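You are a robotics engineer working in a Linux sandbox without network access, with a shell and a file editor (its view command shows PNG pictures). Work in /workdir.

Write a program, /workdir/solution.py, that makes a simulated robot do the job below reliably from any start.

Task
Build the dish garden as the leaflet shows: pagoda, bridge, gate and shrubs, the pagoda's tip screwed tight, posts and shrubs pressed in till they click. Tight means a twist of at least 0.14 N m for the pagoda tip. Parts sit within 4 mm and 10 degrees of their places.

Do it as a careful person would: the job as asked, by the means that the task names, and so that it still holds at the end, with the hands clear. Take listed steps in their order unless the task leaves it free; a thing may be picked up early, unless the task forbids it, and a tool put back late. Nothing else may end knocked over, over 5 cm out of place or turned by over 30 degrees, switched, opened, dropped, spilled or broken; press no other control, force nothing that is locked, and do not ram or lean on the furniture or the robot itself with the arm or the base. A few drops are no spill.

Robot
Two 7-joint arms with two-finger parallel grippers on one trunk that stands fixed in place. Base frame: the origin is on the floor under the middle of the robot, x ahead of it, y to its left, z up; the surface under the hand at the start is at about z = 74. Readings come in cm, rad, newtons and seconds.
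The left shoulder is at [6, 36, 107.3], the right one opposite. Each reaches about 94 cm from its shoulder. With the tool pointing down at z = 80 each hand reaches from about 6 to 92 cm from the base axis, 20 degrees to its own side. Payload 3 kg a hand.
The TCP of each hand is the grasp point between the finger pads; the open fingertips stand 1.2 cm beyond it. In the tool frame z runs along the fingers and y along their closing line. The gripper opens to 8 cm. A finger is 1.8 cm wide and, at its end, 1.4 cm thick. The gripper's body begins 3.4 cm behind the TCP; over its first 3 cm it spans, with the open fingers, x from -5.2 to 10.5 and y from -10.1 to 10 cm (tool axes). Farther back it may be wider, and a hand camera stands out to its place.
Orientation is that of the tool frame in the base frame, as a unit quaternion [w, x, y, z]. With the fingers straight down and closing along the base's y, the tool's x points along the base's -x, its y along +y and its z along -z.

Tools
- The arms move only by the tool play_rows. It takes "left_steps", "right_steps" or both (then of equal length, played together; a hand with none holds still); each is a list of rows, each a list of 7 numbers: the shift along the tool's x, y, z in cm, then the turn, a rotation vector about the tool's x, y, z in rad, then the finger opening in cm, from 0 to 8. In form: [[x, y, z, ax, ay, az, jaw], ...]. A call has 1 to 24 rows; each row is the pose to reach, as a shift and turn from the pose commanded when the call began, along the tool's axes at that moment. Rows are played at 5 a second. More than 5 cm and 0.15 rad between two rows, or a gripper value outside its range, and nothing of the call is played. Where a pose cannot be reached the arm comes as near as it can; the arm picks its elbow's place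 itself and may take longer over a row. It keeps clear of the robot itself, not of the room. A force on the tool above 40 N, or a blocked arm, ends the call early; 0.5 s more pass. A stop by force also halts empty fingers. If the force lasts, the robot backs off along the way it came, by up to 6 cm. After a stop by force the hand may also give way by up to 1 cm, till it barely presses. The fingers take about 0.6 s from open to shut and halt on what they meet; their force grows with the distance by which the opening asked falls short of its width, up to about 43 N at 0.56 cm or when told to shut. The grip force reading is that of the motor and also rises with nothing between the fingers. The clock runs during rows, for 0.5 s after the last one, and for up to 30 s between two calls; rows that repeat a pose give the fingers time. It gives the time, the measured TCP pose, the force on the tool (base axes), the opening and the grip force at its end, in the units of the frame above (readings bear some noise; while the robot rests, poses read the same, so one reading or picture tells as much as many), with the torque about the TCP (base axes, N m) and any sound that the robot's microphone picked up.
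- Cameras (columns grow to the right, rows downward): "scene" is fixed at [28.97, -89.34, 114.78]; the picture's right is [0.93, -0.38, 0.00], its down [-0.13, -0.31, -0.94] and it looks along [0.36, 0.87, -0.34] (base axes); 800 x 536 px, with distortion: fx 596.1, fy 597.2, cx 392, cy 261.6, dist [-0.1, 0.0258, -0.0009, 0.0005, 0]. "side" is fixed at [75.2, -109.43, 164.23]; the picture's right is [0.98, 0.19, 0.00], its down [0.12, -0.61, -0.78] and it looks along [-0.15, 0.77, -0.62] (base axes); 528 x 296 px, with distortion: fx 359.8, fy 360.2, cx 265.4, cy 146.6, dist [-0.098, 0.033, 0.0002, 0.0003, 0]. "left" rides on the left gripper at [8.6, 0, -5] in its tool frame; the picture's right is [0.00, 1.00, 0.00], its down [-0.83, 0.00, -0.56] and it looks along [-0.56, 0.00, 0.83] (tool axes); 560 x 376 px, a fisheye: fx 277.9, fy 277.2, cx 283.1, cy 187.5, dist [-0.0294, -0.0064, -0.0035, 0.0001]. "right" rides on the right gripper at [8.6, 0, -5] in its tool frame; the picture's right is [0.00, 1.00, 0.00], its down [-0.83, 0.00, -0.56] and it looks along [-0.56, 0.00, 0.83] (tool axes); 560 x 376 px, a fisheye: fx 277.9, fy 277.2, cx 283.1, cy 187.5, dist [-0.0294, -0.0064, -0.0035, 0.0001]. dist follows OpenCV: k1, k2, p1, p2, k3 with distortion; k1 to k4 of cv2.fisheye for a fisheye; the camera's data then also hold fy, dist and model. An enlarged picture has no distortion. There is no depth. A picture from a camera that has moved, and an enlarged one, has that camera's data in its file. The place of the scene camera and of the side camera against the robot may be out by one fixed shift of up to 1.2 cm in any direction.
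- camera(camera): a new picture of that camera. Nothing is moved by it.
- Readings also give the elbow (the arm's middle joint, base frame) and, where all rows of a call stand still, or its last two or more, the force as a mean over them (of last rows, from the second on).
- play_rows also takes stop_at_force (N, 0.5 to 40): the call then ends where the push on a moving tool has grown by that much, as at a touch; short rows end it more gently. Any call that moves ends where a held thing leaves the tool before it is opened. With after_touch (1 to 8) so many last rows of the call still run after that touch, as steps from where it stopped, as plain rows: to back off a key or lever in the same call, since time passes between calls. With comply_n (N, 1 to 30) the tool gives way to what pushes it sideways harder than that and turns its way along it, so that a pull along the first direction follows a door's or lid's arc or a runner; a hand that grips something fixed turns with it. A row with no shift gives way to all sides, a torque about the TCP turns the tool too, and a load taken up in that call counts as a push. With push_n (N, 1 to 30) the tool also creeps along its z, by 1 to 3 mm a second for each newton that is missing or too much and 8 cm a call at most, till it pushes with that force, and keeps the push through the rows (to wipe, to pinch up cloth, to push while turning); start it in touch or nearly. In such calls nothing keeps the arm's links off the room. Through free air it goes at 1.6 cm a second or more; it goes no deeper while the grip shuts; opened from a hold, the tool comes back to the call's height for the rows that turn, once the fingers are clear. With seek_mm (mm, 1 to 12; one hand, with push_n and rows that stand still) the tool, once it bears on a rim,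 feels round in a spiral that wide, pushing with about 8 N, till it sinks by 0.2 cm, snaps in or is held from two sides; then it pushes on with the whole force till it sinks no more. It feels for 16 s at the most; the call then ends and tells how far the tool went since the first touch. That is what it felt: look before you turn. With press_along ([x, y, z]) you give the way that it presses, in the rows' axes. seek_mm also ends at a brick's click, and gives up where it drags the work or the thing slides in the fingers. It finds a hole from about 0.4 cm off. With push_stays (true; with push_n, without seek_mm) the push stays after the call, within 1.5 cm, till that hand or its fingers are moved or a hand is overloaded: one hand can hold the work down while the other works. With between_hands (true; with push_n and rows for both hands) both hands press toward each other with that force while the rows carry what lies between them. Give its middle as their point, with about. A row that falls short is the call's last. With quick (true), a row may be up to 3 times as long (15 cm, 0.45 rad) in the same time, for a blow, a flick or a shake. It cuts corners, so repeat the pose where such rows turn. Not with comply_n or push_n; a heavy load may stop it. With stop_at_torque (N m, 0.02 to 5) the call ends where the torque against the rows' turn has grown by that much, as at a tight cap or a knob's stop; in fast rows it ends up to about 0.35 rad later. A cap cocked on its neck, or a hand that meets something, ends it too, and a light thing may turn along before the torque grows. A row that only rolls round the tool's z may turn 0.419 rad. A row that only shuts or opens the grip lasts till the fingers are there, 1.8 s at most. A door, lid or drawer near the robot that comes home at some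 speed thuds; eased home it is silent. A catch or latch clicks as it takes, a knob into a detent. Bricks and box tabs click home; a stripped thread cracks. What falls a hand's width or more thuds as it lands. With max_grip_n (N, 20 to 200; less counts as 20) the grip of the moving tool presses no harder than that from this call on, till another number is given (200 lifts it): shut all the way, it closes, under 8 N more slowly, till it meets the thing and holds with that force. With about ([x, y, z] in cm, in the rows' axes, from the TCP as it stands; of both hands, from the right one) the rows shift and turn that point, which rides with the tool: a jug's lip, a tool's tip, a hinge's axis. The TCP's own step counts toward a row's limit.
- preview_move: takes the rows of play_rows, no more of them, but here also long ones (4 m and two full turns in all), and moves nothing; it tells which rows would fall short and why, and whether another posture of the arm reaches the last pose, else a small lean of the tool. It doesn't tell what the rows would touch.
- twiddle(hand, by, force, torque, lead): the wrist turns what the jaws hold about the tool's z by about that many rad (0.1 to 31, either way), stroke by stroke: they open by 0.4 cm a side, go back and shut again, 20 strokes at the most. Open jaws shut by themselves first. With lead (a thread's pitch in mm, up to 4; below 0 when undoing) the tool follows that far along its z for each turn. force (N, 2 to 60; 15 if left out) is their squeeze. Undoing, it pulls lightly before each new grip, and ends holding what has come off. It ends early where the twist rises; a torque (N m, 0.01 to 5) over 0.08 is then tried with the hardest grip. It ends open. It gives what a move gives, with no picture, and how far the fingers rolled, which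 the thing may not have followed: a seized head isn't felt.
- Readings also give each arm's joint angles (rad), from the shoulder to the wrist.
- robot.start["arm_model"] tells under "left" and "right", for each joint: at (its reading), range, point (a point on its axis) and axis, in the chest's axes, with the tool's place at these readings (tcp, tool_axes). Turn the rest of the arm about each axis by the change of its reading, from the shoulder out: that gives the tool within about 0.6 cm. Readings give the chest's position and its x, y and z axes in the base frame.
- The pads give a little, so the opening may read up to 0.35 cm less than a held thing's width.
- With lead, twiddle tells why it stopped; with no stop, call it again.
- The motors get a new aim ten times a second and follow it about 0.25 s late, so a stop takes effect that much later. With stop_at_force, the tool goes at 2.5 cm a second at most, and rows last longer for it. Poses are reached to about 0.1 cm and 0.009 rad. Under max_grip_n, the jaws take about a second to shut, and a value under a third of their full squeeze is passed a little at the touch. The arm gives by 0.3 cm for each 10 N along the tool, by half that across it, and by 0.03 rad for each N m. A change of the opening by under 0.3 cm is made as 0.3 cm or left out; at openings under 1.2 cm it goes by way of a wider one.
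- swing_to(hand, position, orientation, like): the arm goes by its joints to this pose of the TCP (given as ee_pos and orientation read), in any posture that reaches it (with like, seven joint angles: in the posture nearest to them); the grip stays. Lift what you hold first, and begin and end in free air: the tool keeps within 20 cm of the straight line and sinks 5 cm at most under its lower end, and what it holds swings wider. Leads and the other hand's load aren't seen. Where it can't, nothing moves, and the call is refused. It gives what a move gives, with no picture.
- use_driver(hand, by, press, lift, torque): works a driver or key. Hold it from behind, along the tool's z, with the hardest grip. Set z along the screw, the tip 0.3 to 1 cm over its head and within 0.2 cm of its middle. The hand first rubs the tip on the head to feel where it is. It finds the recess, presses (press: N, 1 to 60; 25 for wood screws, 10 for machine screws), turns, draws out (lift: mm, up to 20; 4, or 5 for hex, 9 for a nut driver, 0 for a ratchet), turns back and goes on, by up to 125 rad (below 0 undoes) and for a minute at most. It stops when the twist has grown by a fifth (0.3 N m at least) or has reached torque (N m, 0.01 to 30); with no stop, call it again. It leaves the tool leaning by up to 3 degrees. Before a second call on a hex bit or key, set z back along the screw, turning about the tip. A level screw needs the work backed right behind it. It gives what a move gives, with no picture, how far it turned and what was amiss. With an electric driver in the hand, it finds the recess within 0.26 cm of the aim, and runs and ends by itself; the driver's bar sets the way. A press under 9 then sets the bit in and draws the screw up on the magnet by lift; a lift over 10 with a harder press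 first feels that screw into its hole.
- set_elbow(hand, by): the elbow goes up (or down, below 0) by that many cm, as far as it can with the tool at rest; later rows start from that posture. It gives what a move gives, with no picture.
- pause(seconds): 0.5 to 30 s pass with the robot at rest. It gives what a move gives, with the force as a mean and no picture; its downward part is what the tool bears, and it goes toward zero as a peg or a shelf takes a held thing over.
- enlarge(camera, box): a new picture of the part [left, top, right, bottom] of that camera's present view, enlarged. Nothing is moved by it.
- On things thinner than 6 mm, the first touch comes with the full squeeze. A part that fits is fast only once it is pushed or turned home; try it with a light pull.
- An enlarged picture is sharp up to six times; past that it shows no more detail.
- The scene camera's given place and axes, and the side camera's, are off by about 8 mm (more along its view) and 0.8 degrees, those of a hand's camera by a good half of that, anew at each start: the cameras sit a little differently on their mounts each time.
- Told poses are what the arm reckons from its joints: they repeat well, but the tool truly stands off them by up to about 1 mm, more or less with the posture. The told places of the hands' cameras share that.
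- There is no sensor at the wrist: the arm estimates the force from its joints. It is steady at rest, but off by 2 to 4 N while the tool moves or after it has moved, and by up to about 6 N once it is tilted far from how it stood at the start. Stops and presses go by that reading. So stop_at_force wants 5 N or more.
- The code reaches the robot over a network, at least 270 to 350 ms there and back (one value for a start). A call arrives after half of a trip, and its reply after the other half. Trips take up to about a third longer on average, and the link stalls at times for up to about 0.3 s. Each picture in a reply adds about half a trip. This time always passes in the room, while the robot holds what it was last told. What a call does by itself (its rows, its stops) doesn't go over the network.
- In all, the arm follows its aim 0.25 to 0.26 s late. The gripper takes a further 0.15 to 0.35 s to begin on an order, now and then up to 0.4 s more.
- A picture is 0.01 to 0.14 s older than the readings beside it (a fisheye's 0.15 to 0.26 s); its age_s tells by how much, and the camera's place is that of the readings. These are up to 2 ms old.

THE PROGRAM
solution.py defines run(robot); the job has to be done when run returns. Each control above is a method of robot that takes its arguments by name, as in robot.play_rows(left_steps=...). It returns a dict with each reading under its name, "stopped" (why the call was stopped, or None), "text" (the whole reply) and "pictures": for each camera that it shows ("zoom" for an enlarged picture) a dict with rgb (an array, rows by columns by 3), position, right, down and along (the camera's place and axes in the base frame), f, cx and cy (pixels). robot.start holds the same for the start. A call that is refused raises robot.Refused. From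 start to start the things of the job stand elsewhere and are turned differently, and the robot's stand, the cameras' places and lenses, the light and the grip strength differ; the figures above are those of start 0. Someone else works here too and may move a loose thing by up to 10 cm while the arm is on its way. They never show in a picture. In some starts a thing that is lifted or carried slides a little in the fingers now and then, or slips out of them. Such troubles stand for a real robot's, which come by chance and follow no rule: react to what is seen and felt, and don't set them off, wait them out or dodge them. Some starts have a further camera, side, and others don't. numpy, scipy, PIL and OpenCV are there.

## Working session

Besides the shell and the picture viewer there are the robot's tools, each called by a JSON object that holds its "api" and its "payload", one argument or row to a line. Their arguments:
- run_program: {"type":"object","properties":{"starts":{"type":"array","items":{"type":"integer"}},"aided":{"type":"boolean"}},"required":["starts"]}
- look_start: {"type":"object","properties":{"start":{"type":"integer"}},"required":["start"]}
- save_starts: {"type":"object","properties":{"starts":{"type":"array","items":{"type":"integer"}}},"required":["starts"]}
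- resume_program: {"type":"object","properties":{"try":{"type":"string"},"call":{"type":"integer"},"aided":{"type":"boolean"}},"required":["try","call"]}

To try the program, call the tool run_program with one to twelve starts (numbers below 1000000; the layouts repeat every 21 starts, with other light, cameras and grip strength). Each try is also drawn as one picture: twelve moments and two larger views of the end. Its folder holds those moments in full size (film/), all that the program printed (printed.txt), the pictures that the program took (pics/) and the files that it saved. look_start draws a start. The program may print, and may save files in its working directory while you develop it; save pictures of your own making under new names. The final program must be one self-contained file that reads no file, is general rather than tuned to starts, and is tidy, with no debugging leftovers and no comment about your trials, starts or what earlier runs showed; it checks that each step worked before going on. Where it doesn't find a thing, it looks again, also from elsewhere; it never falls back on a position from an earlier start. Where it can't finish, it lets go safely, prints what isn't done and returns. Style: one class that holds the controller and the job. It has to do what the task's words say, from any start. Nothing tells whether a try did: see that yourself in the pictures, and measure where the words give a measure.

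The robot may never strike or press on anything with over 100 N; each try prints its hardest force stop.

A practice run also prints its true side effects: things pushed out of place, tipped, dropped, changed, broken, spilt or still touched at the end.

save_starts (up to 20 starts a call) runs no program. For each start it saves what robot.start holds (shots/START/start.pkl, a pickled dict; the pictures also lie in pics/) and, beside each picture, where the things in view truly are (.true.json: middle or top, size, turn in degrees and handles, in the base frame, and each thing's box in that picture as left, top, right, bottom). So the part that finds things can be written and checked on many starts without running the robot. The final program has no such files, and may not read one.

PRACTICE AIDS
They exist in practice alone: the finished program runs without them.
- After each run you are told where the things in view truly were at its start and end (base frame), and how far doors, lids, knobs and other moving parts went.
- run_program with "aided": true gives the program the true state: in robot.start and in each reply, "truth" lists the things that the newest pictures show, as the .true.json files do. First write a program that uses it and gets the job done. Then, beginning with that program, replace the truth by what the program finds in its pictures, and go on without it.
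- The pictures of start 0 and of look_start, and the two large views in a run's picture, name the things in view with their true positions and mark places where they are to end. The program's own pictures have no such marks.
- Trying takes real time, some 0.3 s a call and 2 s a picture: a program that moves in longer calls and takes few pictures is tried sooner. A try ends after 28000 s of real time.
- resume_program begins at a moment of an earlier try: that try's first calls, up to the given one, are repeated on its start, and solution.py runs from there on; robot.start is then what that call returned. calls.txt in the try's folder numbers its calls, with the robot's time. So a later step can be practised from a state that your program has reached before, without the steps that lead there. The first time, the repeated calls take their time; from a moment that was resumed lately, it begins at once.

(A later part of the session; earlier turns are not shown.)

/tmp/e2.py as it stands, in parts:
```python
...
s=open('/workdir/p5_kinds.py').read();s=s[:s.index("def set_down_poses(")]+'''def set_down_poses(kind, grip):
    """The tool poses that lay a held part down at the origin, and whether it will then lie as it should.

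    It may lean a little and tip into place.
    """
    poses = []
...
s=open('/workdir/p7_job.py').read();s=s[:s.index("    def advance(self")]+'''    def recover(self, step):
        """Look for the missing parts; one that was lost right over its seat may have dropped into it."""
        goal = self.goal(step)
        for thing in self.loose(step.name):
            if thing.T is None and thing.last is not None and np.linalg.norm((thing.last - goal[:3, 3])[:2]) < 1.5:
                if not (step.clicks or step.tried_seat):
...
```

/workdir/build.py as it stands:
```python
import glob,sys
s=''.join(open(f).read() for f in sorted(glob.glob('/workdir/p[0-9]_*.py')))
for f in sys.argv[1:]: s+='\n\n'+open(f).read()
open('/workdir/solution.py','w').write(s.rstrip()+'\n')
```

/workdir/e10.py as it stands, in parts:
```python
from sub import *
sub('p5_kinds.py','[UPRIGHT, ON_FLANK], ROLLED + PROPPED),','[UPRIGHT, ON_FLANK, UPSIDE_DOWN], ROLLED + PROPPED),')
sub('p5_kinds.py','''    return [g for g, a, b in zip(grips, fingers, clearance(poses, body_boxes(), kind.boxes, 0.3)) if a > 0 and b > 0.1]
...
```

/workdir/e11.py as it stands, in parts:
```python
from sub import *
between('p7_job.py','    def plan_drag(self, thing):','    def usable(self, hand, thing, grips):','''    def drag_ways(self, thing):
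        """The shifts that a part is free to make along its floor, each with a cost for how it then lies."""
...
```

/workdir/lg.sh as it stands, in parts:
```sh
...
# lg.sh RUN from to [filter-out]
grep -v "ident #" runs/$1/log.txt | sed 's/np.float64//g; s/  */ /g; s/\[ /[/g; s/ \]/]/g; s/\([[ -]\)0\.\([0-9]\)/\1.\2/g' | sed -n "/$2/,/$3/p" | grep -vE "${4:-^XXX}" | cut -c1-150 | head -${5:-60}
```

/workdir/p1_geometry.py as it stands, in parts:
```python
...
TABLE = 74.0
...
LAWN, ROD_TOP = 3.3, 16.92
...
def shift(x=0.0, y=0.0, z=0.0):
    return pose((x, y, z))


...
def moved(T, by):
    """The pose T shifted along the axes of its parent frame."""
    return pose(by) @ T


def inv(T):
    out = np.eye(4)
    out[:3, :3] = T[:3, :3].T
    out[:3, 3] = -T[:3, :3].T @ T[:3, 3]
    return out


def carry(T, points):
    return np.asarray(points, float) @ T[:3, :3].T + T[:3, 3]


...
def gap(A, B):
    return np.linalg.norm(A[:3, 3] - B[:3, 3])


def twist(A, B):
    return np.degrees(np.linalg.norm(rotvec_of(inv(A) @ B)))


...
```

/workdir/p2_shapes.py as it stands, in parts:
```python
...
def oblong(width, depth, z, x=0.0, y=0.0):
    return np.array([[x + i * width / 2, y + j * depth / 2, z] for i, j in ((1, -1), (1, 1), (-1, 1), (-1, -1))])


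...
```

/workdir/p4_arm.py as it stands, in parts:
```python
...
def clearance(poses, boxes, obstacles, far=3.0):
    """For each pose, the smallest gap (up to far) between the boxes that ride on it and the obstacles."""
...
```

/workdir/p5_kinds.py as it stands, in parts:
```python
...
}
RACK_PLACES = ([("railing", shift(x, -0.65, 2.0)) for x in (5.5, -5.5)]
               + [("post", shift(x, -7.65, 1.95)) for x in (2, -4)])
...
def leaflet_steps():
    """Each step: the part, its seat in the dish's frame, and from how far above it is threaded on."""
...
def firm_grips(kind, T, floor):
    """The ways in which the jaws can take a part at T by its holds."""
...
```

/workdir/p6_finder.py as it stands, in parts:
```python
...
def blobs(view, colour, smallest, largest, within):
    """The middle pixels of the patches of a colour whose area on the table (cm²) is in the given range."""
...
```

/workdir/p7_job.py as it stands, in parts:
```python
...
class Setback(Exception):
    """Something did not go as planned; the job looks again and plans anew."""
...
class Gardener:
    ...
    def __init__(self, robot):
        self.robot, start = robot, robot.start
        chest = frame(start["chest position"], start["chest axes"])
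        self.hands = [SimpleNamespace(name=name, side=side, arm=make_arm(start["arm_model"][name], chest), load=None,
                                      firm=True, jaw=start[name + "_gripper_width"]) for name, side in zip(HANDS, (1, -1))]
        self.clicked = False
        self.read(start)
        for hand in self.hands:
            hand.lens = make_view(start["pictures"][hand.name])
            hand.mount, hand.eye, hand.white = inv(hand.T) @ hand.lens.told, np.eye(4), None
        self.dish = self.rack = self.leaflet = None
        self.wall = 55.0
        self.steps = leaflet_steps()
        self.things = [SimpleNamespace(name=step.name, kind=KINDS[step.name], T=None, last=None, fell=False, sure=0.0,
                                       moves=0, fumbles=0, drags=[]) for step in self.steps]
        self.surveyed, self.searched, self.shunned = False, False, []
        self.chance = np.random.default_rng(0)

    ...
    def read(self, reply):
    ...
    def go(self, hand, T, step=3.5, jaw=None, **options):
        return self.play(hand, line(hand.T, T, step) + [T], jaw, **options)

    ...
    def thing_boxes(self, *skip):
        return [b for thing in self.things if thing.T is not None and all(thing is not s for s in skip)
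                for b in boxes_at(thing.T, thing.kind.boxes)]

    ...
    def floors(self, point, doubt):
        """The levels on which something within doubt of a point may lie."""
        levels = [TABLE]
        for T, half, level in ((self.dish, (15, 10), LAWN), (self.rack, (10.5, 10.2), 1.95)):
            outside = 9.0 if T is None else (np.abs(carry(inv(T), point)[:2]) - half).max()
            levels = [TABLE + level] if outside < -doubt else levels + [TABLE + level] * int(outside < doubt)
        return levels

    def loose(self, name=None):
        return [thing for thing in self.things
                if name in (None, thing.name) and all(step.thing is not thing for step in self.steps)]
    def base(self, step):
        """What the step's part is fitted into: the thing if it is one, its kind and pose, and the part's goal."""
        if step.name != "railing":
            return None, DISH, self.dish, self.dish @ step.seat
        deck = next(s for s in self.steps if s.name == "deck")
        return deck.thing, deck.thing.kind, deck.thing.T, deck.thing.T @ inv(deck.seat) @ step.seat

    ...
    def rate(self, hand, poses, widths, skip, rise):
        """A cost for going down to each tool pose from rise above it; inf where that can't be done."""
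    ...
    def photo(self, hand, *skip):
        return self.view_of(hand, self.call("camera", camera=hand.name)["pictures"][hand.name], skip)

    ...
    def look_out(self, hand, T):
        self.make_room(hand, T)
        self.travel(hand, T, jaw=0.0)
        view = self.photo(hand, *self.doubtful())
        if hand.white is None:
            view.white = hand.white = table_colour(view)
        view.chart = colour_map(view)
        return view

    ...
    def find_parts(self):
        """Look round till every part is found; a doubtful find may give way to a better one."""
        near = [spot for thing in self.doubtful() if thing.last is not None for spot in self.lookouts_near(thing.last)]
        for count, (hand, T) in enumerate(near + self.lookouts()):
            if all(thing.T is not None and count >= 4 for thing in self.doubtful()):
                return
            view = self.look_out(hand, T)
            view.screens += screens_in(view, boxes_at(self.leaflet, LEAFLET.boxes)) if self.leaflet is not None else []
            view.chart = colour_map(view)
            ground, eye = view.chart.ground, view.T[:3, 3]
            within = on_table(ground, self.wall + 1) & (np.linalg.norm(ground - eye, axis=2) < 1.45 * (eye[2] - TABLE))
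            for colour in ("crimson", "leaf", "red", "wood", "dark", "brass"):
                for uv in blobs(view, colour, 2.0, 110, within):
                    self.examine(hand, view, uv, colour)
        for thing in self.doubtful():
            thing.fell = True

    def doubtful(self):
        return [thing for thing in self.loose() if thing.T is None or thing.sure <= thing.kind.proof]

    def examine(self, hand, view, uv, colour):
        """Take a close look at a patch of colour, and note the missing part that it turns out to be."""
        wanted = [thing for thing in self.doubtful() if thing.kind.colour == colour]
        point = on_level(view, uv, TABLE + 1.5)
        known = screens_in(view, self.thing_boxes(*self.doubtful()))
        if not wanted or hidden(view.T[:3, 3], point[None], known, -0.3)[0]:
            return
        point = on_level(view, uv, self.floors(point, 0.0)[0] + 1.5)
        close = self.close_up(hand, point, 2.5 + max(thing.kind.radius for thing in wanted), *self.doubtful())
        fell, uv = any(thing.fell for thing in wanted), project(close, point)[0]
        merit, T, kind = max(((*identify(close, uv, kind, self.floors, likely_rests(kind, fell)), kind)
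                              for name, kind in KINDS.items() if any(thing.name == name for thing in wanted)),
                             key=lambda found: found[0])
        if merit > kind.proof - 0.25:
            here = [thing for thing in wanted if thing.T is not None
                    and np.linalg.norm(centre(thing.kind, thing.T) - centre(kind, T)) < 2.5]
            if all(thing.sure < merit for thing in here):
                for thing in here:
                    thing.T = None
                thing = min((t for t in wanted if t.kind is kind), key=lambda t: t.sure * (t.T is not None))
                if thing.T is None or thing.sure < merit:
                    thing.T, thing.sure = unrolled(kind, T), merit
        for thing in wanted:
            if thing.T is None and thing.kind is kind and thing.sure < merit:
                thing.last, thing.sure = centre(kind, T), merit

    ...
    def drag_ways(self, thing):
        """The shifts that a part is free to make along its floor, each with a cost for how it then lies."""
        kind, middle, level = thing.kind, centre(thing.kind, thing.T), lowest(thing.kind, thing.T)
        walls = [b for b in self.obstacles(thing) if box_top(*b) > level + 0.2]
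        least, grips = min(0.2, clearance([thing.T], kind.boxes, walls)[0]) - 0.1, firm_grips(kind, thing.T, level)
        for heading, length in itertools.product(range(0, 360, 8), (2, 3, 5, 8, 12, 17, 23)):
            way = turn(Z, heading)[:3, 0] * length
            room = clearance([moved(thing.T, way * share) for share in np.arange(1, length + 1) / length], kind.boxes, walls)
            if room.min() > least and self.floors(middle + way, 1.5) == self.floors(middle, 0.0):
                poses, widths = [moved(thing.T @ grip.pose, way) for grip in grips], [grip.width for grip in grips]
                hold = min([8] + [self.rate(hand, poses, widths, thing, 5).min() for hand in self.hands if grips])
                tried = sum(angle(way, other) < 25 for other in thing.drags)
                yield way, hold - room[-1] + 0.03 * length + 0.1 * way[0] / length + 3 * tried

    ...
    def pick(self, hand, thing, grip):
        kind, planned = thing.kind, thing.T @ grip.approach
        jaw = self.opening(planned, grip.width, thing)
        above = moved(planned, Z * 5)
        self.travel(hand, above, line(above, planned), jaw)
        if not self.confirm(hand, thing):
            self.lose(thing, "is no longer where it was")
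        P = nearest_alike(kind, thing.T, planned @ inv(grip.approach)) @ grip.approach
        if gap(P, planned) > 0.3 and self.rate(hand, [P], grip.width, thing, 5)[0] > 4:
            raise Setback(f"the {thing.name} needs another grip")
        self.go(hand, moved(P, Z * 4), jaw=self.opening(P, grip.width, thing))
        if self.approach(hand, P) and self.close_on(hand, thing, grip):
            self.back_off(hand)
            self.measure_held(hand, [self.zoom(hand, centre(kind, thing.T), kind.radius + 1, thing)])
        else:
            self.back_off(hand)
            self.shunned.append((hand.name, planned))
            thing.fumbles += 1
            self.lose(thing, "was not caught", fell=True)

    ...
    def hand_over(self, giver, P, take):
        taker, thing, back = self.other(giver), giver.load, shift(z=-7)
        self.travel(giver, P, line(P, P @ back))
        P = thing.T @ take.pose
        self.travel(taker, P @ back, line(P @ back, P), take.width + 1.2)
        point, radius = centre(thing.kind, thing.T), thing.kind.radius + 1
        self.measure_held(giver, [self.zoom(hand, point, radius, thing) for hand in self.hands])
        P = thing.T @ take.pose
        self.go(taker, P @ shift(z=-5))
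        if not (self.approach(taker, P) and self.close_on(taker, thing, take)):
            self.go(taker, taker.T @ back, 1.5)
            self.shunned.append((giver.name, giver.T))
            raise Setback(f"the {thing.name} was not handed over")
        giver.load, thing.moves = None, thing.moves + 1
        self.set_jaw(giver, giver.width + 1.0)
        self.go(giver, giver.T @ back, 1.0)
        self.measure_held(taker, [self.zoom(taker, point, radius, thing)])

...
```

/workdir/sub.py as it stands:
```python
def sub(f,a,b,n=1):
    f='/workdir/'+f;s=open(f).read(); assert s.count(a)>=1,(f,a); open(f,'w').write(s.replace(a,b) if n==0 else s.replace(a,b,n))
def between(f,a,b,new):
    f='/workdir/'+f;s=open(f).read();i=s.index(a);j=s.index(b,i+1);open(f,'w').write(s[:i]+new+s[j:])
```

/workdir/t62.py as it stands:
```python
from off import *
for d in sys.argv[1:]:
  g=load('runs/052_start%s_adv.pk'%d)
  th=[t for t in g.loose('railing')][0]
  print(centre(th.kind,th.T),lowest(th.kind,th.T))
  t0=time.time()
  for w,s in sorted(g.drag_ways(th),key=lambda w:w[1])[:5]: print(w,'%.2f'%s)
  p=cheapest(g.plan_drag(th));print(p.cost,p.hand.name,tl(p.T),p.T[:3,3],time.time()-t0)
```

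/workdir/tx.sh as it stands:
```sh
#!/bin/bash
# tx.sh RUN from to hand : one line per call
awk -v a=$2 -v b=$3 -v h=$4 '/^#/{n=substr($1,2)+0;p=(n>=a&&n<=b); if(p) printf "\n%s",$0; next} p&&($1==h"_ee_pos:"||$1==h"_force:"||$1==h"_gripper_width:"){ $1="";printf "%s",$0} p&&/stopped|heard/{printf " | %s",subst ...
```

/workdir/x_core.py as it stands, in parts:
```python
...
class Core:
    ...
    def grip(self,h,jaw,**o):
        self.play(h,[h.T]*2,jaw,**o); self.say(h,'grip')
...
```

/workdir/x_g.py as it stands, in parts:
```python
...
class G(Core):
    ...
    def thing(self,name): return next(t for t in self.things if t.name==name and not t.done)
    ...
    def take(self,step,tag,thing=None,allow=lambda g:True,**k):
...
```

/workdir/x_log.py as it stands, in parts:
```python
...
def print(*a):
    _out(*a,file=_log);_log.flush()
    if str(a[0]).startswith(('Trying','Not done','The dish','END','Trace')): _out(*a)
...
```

```bash
cd /workdir && python3 - <<'E'
import glob,re
for f in sorted(glob.glob('runs/0[3-5]*/log.txt')):
    L=open(f).read().split('\n')
    for i,l in enumerate(L):
        if l.startswith('==') and 'railing' in l and ('w4.1' in l or 'ROUGH' in l):
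            nxt=[]
            for m in L[i+1:i+14]:
                if m.startswith('=='): break
                if 'Trying' in m: nxt.append(m[26:50]);break
                if 'held' in m: nxt.append(re.sub(' +',' ',m)[:34]);break
            print(f[5:17],' '.join(l.split()[5:11]),nxt)
E
```

```text
039_start65/ 14.71 left w4.1 -0/-105 rest -30/0 [' held #327 True l 0.37 w 3.89 d(to']
039_start65/ 8.14 left w4.1 28/-180 hand over [' held #342 True l 0.41 w 3.89 d(to']
040_start89/ 8.02 left w4.1 -28/89 hand over ['needs another grip.']
041_start85/ 8.86 right w4.1 28/-15 hand over [' held #364 True r 0.39 w 3.89 d(to']
042_start84/ 6.26 left w4.1 37/119 hand over []
042_start84/ 7.09 left w4.1 -28/-61 hand over ['was not caught.']
042_start84/ 7.13 left w4.1 28/118 hand over ['was not caught.']
042_start84/ 7.26 left w4.1 -28/117 hand over ['was not caught.']
042_start84/ 7.30 left w4.1 -42/-63 hand over ['was not caught.']
042_start84/ 7.33 left w4.1 28/-64 hand over ['was not caught.']
042_start84/ 7.40 left w4.1 -15/-64 hand over ['was not caught.']
043_start89/ 6.95 left w2.0 -12/90 rest -12/30 []
043_start89/ 8.18 left w1.5 -17/89 rest -17/-1 ['needs another grip.']
043_start89/ 8.19 left w2.0 -7/-90 rest -7/30 []
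043_start89/ 8.42 left w2.0 -17/89 rest -17/-1 [' held #359 True l 0.60 w 1.2 d(too']
043_start89/ 9.69 left w4.1 -42/54 hand over ['was not caught.']
043_start89/ 9.77 left w4.1 37/-125 hand over ['is no longer where it wa']
044_start93/ 20.53 left w2.0 5/45 rest -30/30 []
044_start93/ 20.37 left w2.0 -31/-117 rest -30/30 [' held #390 False l -0.00 w 0.5 d(t']
045_start84/ 21.88 left w2.5 -3/-62 rest -30/30 []
045_start84/ 6.94 left w4.1 -28/-64 hand over [' held #378 True l 0.45 w 3.89 d(to']
046_start89/ 15.98 left w4.1 -15/-89 hand over ['was not caught.']
046_start89/ 6.95 left w4.1 -28/105 hand over [' held #479 True l 0.45 w 3.9 d(too']
047_start93/ 20.36 left w2.0 13/62 rest -30/30 []
047_start93/ 20.57 left w2.0 8/57 rest -30/30 [' held #404 False l -0.01 w 0.5 d(t']
048_start129 14.63 left w4.1 15/41 rest 0/120 []
048_start129 14.63 left w4.1 15/41 rest 0/120 []
048_start129 8.02 left w4.1 -15/-60 hand over []
048_start129 7.30 left w4.1 -42/76 hand over [' held #409 True l 0.47 w 3.91 d(to']
048_start135 20.72 left w2.0 3/59 rest -30/30 []
048_start135 20.77 left w2.0 5/59 rest -30/30 [' held #414 False l -0.02 w 0.5 d(t']
048_start135 9.13 right w4.1 -28/-80 hand over [' held #467 True r 0.48 w 3.91 d(to']
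048_start136 7.35 left w4.1 -28/64 hand over [' held #380 True l 0.34 w 3.9 d(too']
048_start139 7.10 left w4.1 -15/57 hand over []
048_start139 7.10 left w4.1 -15/57 hand over []
048_start139 6.33 left w4.1 -48/77 hand over [' held #354 True l 0.47 w 3.92 d(to']
048_start139 11.59 right w4.1 15/-123 hand over ['was not caught.']
048_start139 7.02 right w4.1 -28/-105 hand over [' held #413 True r 0.43 w 3.9 d(too']
048_start139 7.92 left w4.1 28/-147 hand over [' held #443 True l 0.38 w 3.88 d(to']
048_start142 7.86 right w4.1 28/-21 hand over [' held #364 True r 0.31 w 3.89 d(to']
048_start144 20.07 left w5.0 -12/50 rest -30/30 []
048_start144 20.21 left w5.0 -18/61 rest -30/30 [' held #347 True l 0.31 w 3.89 d(to']
048_start144 8.18 left w4.1 -28/30 hand over [' held #362 True l 0.37 w 3.89 d(to']
048_start146 7.83 left w4.1 15/6 hand over [' held #353 True l 0.45 w 3.89 d(to']
048_start146 8.94 left w4.1 -15/128 hand over [' held #382 True l 0.49 w 3.89 d(to']
052_start159 19.53 left w4.5 13/123 rest -30/0 []
052_start159 19.51 left w4.5 12/123 rest -30/0 [' #435 l [73.06 13.38 80.7 ] F [-0.']
052_start159 7.94 left w4.1 28/113 hand over [' held #449 True l 0.29 w 3.93 d(to']
052_start160 7.34 right w4.1 -42/-103 hand over [' held #400 True r 0.48 w 3.93 d(to']
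052_start163 7.89 right w4.1 15/-17 hand over [' held #362 True r 0.42 w 3.89 d(to']
052_start165 7.07 left w4.1 28/103 hand over [' held #456 True l 0.35 w 3.91 d(to']
052_start179 7.92 left w4.1 -28/-94 hand over ['was not caught.']
```

```bash
cd /workdir && cat > e12.py <<'E'
from sub import *
f='p7_job.py'
sub(f,'''        least, grips = min(0.2, clearance([thing.T], kind.boxes, walls)[0]) - 0.1, firm_grips(kind, thing.T, level)
''','''        low, grips = moved(thing.T, -Z * 0.4), firm_grips(kind, thing.T, level)
        least = min(0.2, clearance([low], kind.boxes, walls)[0]) - 0.1
''')
sub(f,'''clearance([moved(thing.T, way * share) for share in np.arange(1, length + 1) / length]''','''clearance([moved(low, way * share) for share in np.arange(1, length + 1) / length]''')
sub(f,'''            levels = [TABLE + level] if outside < -doubt else levels + [TABLE + level] * int(outside < doubt)
        return levels
''','''            levels = [TABLE + level] if outside < -doubt else levels + [TABLE + level] * int(outside < doubt)
        deck = self.deck.thing
        on_deck = deck is not None and (np.abs(carry(inv(deck.T), point)[:2]) - (4, 2.5)).max() < doubt
        return levels + [TABLE + LAWN + 2.2] * int(on_deck)
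''')
sub(f,'''        deck = next(s for s in self.steps if s.name == "deck")
        return deck.thing, deck.thing.kind, deck.thing.T, deck.thing.T @ inv(deck.seat) @ step.seat''','''        deck = self.deck.thing
        return deck, deck.kind, deck.T, deck.T @ inv(self.deck.seat) @ step.seat''')
sub(f,'''        self.steps = leaflet_steps()
''','''        self.steps = leaflet_steps()
        self.deck = next(step for step in self.steps if step.name == "deck")
''')
sub(f,'''        view = self.photo(hand, *self.doubtful())
''','''        view = self.photo(hand, self.deck.thing, *self.doubtful())
''')
sub(f,'''                for uv in blobs(view, colour, 2.0, 110, within):
                    self.examine(hand, view, uv, colour)
''','''                for uv in blobs(view, colour, 2.0, 110, within):
                    self.examine(hand, view, uv, [thing for thing in self.doubtful() if thing.kind.colour == colour])
            for uv in blobs(view, "dark", 0.25, 2.0, within):  # of an overturned plinth, only the hole stands out
                self.examine(hand, view, uv, [thing for thing in self.doubtful() if thing.name == "plinth" and thing.fell])
''')
sub(f,'''    def examine(self, hand, view, uv, colour):
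        """Take a close look at a patch of colour, and note the missing part that it turns out to be."""
        wanted = [thing for thing in self.doubtful() if thing.kind.colour == colour]
''','''    def examine(self, hand, view, uv, wanted):
        """Take a close look at a patch of colour, and note which of the wanted parts it turns out to be."""
''')
sub(f,'''self.thing_boxes(*self.doubtful()))
        if not wanted''','''self.thing_boxes(self.deck.thing, *self.doubtful()))
        if not wanted''')
f='p5_kinds.py'
sub(f,'''RACK_PLACES = (''','''KINDS["plinth"].paint.append(("dark", oblong(0.88, 0.88, -0.01)))
RACK_PLACES = (''')
E
python3 e12.py; python3 t62.py 179/s0562; cat mkres.py; ls runs/052_start165 runs/052_start171 | grep -E "s0(4[6-9]|0[7-9])"
```

```text
[80.663 11.105 77.532] 77.29874454268499
[ -5.564 -22.317   0.   ] 1.13
[-1.231 -1.576  0.   ] 6.73
[-1.    -1.732  0.   ] 6.87
[-1.439 -1.389  0.   ] 6.89
[-0.749 -1.854  0.   ] 7.12
25.109727118862168 left -20/-80 [79.503  9.933 79.202] 7.874141216278076
# mkres.py RUN@N,RUN@N [steps,to,keep] [extra code on g] : x_res.py with the state of that dump
import sys,base64,zlib
import pickle
b=pickle.dumps([(int(a.split('@')[1]),open('runs/%s/s%04d_adv.pk'%(a.split('@')[0],int(a.split('@')[1])),'rb').read()) for a in sys.argv[1].split(',')])
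open('x_res.py','w').write('''

import base64,zlib
STATE=pickle.loads(zlib.decompress(base64.b64decode(%r)))
class Dropper(Logged):
    def __init__(g,robot):
        global make_arm
        n,d=min(((n,pickle.loads(b)) for n,b in STATE),key=lambda e:sum(np.linalg.norm(h['T'][:3,3]-robot.start[k+'_ee_pos']) for h,k in zip(e[1]['hands'],HANDS)));arms=[e['arm'] for e in d['hands']];make_arm=lambda *a:arms.pop(0)
        start=dict(robot.start);start['pictures']={h:robot.camera(camera=h)['pictures'][h] for h in HANDS};start['arm_model']={h:None for h in HANDS}
        start.setdefault('chest position',[0,0,107.3]);start.setdefault('chest axes',np.eye(3))
        super().__init__(SimpleNamespace(start=start));g.robot=robot;g.n=n+2;g.surveyed=True
        g.dish,g.rack,g.leaflet,g.wall=d['dish'],d['rack'],d['leaflet'],d['wall']
        for t,(nm,T,fell) in zip(g.things,d['things']): t.T,t.fell,t.sure=T,fell,float(T is not None)
        for s,(i,done) in zip(g.steps,d['steps']): s.thing=None if i is None else g.things[i];s.done=done;s.clicked=done;s.hand=g.hands[0];s.tries=int(done)
        for h,e in zip(g.hands,d['hands']):
            vars(h).update({k:v for k,v in e.items() if k not in('T','joints','width')});h.load=None if e['load'] is None else g.things[e['load']];h.pictured=h.grasp if e.get('pictured') is None else e['pictured']
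        for t,last in zip(g.things,d.get('last',())): t.last=last
        if STOP: g.steps=[s for s in g.steps if s.done or s.name in STOP]
        EXTRA(g)
STOP=%r
def EXTRA(g): %s
'''%(base64.b64encode(zlib.compress(b)).decode(),sys.argv[2].split(',') if len(sys.argv)>2 else [],sys.argv[3] if len(sys.argv)>3 else 'pass'))
s0073_adv.pk
s0076_parts.pk
s0083_adv.pk
s0097_adv.pk
s0099_adv.pk
s0467_adv.pk
s0471_adv.pk
s0485_adv.pk
s0073_adv.pk
s0077_parts.pk
s0085_adv.pk
s0088_adv.pk
```

```bash
cd /workdir && sed -i 's/self\.deck\b/self.deck_step/g' p7_job.py && grep -n "deck_step" p7_job.py | cut -c1-140 && python3 mkres.py 052_start165@485,052_start171@88 railing,plinth "g.steps=[s for s in g.steps if s.done or s.name==('plinth' if g.n<200 else 'railing')];[setattr(s,'tried_seat',True) for s in g.steps]" && python3 build.py x_log.py x_res.py && grep -c . runs/052_start171/calls.txt && sed -n '87,90p' runs/052_start171/calls.txt | cut -c1-100; sed -n '484,486p' runs/052_start165/calls.txt | cut -c1-100
```

```text
27:        self.deck_step = next(step for step in self.steps if step.name == "deck")
146:        deck = self.deck_step.thing
158:        deck = self.deck_step.thing
159:        return deck, deck.kind, deck.T, deck.T @ inv(self.deck_step.seat) @ step.seat
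382:        view = self.photo(hand, self.deck_step.thing, *self.doubtful())
472:        known = screens_in(view, self.thing_boxes(self.deck_step.thing, *self.doubtful()))
534
87 201.2 s play_rows
88 204.4 s play_rows
89 207.9 s play_rows
90 208.2 s camera
484 1328.5 s enlarge
485 1329.0 s enlarge
486 1333.9 s play_rows
```

{"api": "resume_program", "payload": {
  "try": "052_start171",
  "call": 88,
  "aided": true
}}

```text
start 171: the program ran to its end; ended at 365 s after 52 calls; force stops 0; side effects: none; picture: runs/053_start171/film.png
truly, at the start (base frame, cm): garden dish middle [60.0, 1.0, 82.4], turned 178.0 degrees; pagoda plinth middle [91.5, -28.5, 75.7], turned -115.0 degrees; large roof middle [82.7, -40.3, 75.0], turned -90.0 degrees; large storey middle [64.4, -14.4, 74.9], turned 123.0 degrees; medium roof middle [73.6, -25.5, 74.9], turned -20.0 degrees; small storey middle [65.7, -26.9, 74.8], turned -104.0 degrees; small roof middle [52.0, -19.4, 74.8], turned -61.0 degrees; bridge railing middle [76.4, 41.1, 78.0], turned -68.0 degrees; bridge railing middle [80.4, 30.9, 78.0], turned -68.0 degrees; bridge deck middle [53.9, -31.0, 75.2], turned 88.0 degrees; gate lintel middle [51.4, 24.6, 74.7], turned -127.0 degrees; pagoda tip middle [73.7, -13.7, 75.1], turned -178.0 degrees; gate post middle [70.4, 37.1, 79.2], turned 112.0 degrees; gate post middle [72.6, 31.5, 79.2], turned 112.0 degrees; green shrub middle [53.1, 37.3, 75.9], turned -67.0 degrees; red shrub middle [71.8, 24.3, 76.3], turned -81.0 degrees
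truly, at the end (base frame, cm): garden dish middle [60.0, 1.0, 82.4], turned 178.0 degrees; pagoda plinth middle [51.3, -2.6, 78.9], turned 88.0 degrees; large roof middle [82.7, -40.3, 75.0], turned -90.0 degrees; large storey middle [64.4, -14.4, 74.9], turned 123.0 degrees; medium roof middle [73.6, -25.5, 74.9], turned -20.0 degrees; small storey middle [65.7, -26.9, 74.8], turned -104.0 degrees; small roof middle [51.8, -20.1, 74.8], turned -64.0 degrees; bridge railing middle [76.4, 41.1, 78.0], turned -68.0 degrees; bridge railing middle [80.4, 30.9, 78.0], turned -68.0 degrees; bridge deck middle [53.9, -31.0, 75.2], turned 88.0 degrees; gate lintel middle [51.4, 24.6, 74.7], turned -127.0 degrees; pagoda tip middle [73.7, -13.7, 75.1], turned -178.0 degrees; gate post middle [70.4, 37.1, 79.2], turned 112.0 degrees; gate post middle [72.6, 31.5, 79.2], turned 112.0 degrees; green shrub middle [53.1, 37.3, 75.9], turned -67.0 degrees; red shrub middle [71.8, 24.3, 76.3], turned -81.0 degrees
The dish garden is built.
END t 364.7 calls 140 real 198
```

{"api": "resume_program", "payload": {
  "try": "052_start165",
  "call": 485,
  "aided": true
}}

```text
start 165: the program ran to its end; ended at 1597 s after 68 calls; force stops 0; side effects: none; picture: runs/054_start165/film.png
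truly, at the start (base frame, cm): garden dish middle [71.4, 4.0, 82.4], turned -88.0 degrees; pagoda plinth middle [74.6, -43.5, 75.7], turned -97.0 degrees; large roof middle [83.7, -28.0, 75.0], turned 173.0 degrees; large storey middle [62.0, -15.8, 74.9], turned -101.0 degrees; medium roof middle [69.8, -30.7, 74.9], turned -11.0 degrees; small storey middle [44.5, -13.6, 74.8], turned -23.0 degrees; small roof middle [61.5, -23.2, 74.8], turned 155.0 degrees; bridge railing middle [74.5, 38.0, 78.0], turned -90.0 degrees; bridge railing middle [74.5, 27.0, 78.0], turned -90.0 degrees; bridge deck middle [52.5, 1.9, 75.2], turned 180.0 degrees; gate lintel middle [89.5, 32.0, 74.7], turned -163.0 degrees; pagoda tip middle [75.9, -20.7, 75.1], turned -30.0 degrees; gate post middle [67.5, 36.5, 79.2], turned 90.0 degrees; gate post middle [67.5, 30.5, 79.2], turned 90.0 degrees; green shrub middle [91.6, 44.1, 75.9], turned -12.0 degrees; red shrub middle [55.4, 44.0, 75.9], turned -64.0 degrees
truly, at the end (base frame, cm): garden dish middle [71.4, 4.0, 82.4], turned -88.0 degrees; pagoda plinth middle [75.7, -4.3, 78.9], turned 92.0 degrees; large roof middle [75.7, -4.3, 81.6], turned -88.0 degrees; large storey middle [75.7, -4.3, 83.6], turned 92.0 degrees; medium roof middle [75.7, -4.3, 85.4], turned -178.0 degrees; small storey middle [75.7, -4.3, 87.2], turned 2.0 degrees; small roof middle [75.7, -4.3, 88.8], turned 2.0 degrees; bridge railing middle [69.6, 4.9, 80.2], turned -88.0 degrees; bridge railing middle [66.1, 4.8, 80.2], turned 92.0 degrees; bridge deck middle [67.8, 4.9, 78.4], turned -88.0 degrees; gate lintel middle [89.5, 32.0, 74.7], turned -163.0 degrees; pagoda tip middle [75.7, -4.3, 91.5], turned -137.0 degrees; gate post middle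 [67.6, 36.5, 79.2], turned 90.0 degrees; gate post middle [67.6, 30.5, 79.2], turned 90.0 degrees; green shrub middle [91.6, 44.1, 75.9], turned -12.0 degrees; red shrub middle [55.4, 44.0, 75.9], turned -64.0 degrees
The dish garden is built.
END t 1596.8 calls 553 real 307
```

```bash
cd /workdir && cp p?_*.py old/ 2>/dev/null; mkdir -p old/c12 && mv old/p?_*.py old/c12/; grep -E "ident|^==|Trying|find_parts" runs/053_start171/log.txt runs/054_start165/log.txt | sed 's/np.float64//g; s/  */ /g' | cut -c14-140; grep -n "above 40\|blocked\|over 40" runs/052_start160/text.txt | head -3; grep -nE "#[0-9]+ [lr] .*(exceed|force on|blocked)" runs/052_start160/log.txt | head -5 | cut -c1-160
```

```text
t171/log.txt: ident #97 plinth 0.65 [ 55.43 -15.56 75.7 ] tilt 180
t171/log.txt: ident #107 plinth 0.82 [ 55.47 -15.53 75.7 ] tilt 180
t171/log.txt: find_parts #107 []
t171/log.txt:== #107 t237 plinth plan 7.31 right w4.8 -15/-66 hand over 56/-90 [53.39 -1.32 94.23] 8.2s
t165/log.txt: reident railing 0.00
t165/log.txt: reident railing 0.00
t165/log.txt: ident #493 railing 0.70 [66.91 6.05 80.23] tilt 90
t165/log.txt: ident #497 railing 0.52 [66.86 5.46 80.65] tilt 94
t165/log.txt: ident #501 railing 0.67 [66.74 5.72 80.45] tilt 93
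t165/log.txt: find_parts #504 [('railing', (0.7))]
t165/log.txt:== #504 t1409 railing plan 9.69 right w6.5 15/171 rest -50/-35 [47.71 0.5 75.71] ROUGH 8.8s
t165/log.txt: reident railing 0.00
t165/log.txt: reident railing 0.93 [45.49 -0.39 74.23] tilt 90
t165/log.txt:== #520 t1483 railing plan 7.92 right w4.1 -28/-120 hand over -70/49 [53.64 -1.51 93.4 ] 9.6s
194:      #319 r [60.28 -5.36 84.91] F [ 2.3 -0.5 -0.6] w 5.7 | the force on the tool passed its limit at 52 N ( | 
```

```bash
cd /workdir && sed -n '178,204p' runs/052_start160/log.txt | sed 's/np.float64//g; s/  */ /g' | cut -c1-150; ./tx.sh 052_start160 314 321 right; grep "survey t" runs/052_start160/log.txt
```

```text
 confirm #303 deck 1.00 d [-0.02 0.09 0. ] 0.1
 TRUTH #307 bridge deck [ 48. -15.7 79.2] -132.0 0
 held #308 True l 0.63 w 5.0 d(tool) [ 0. 0.07 -0.01] [ 0.01 0.17 -0.12]
 plan 0.07 left w5.0 -0/-48 seat 0/91 0.0s
 TRUTH #309 bridge deck [59.8 -6.3 83.6] 111.0 0
 DROP #309 deck [59.84 -6.38 83.63]
 TRUTH #310 bridge deck [60.1 -6.2 79. ] 112.0 6
 LOSE #311 deck [59.91 -6.33 83.6 ]
Trying again: the deck slipped out of the fingers.
 withdraw left 1
 ident #315 deck 0.91 [60.31 -6.16 78.5 ] tilt 0
 find_parts #315 []
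== #315 t865 deck plan 0.23 right w5.0 -0/67 seat -0/-89 0.2s
 confirm #318 deck 0.70 d [-0.19 0.36 -0. ] 2.0
 confirm #318 deck 0.65 d [ 0.01 -0.01 0. ] 0.1
 reident deck 0.82 [60.1 -6.2 79.27] tilt 160
 #319 r [60.28 -5.36 84.91] F [ 2.3 -0.5 -0.6] w 5.7 | the force on the tool passed its limit at 52 N ( | 
 LOSE #325 deck [60.1 -6.2 79.27]
Trying again: the deck was not caught.
 ident #329 deck 0.91 [60.3 -6.14 78.5 ] tilt 0
 find_parts #329 []
== #329 t920 deck plan 0.23 right w5.0 -0/-113 seat -0/-89 0.5s
 confirm #331 deck 0.52 d [-0.08 -0.14 -0. ] 1.2
 confirm #331 deck 0.54 d [-0.02 0. -0. ] 0.1
 reident deck 0.74 [60.1 -6.45 79.29] tilt 8
 TRUTH #334 bridge deck [59.9 -6.2 79. ] 111.0 6
 TRUTH #335 bridge deck [60. -6.2 83. ] 111.0 6

#314 camera {'camera': 'right'}
#315 enlarge {'camera': 'right', 'box': [202, 124, 362, 284]}
#316  {} [58.35, -7.19, 98.21] [1.0, 0.6, 2.5] 0.0
#317  {} [60.3, -6.08, 83.87] [0.5, -0.2, 2.1] 6.95
#318 enlarge {'camera': 'right', 'box': [135, 71, 426, 362]}
#319  {} [60.28, -5.36, 84.91] [2.3, -0.5, -0.6] 5.7 | stopped in row 11 (right hand): the force on the tool passed its limit
#320  {'saf': 7} [60.17, -5.13, 85.12] [0.4, -0.9, 1.6] 5.7 | stopped in row 2 (right hand): the force on the tool changed by as muc
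#321  {'saf': 8} [60.18, -5.04, 85.22] [-1.0, 1.1, 2.3] 5.7 | stopped in row 2 (right hand): the force on the tool changed by as muc

survey t 61.0 dish [ 65.65  -5.66 -90.7 ] rack [ 74.36  37.21 -90.92] leaflet [ 80.44   0.59 -86.6 ] wall 65.0
```

```bash
cd /workdir && cat > e12.py <<'E'
from sub import *
f='p7_job.py'
sub(f,'''        if gap(P, planned) > 0.3 and self.rate(hand, [P], grip.width, thing, 5)[0] > 4:
''','''        off = gap(P, planned) + twist(P, planned) / 12
        if off > 4 or (off > 0.5 and self.rate(hand, [P], grip.width, thing, 5)[0] > 4):
''')
sub(f,'''        P = thing.T @ take.pose
        self.go(taker, P @ shift(z=-5))
''','''        planned, P = P, thing.T @ take.pose
        if gap(P, planned) + twist(P, planned) / 12 > 2.5:
            self.go(taker, taker.T @ back, 1.5)
            raise Setback(f"the {thing.name} has turned in the fingers")
        self.go(taker, P @ shift(z=-5))
''')
E
python3 e12.py; python3 build.py x_log.py
```

```text
(no output)
```

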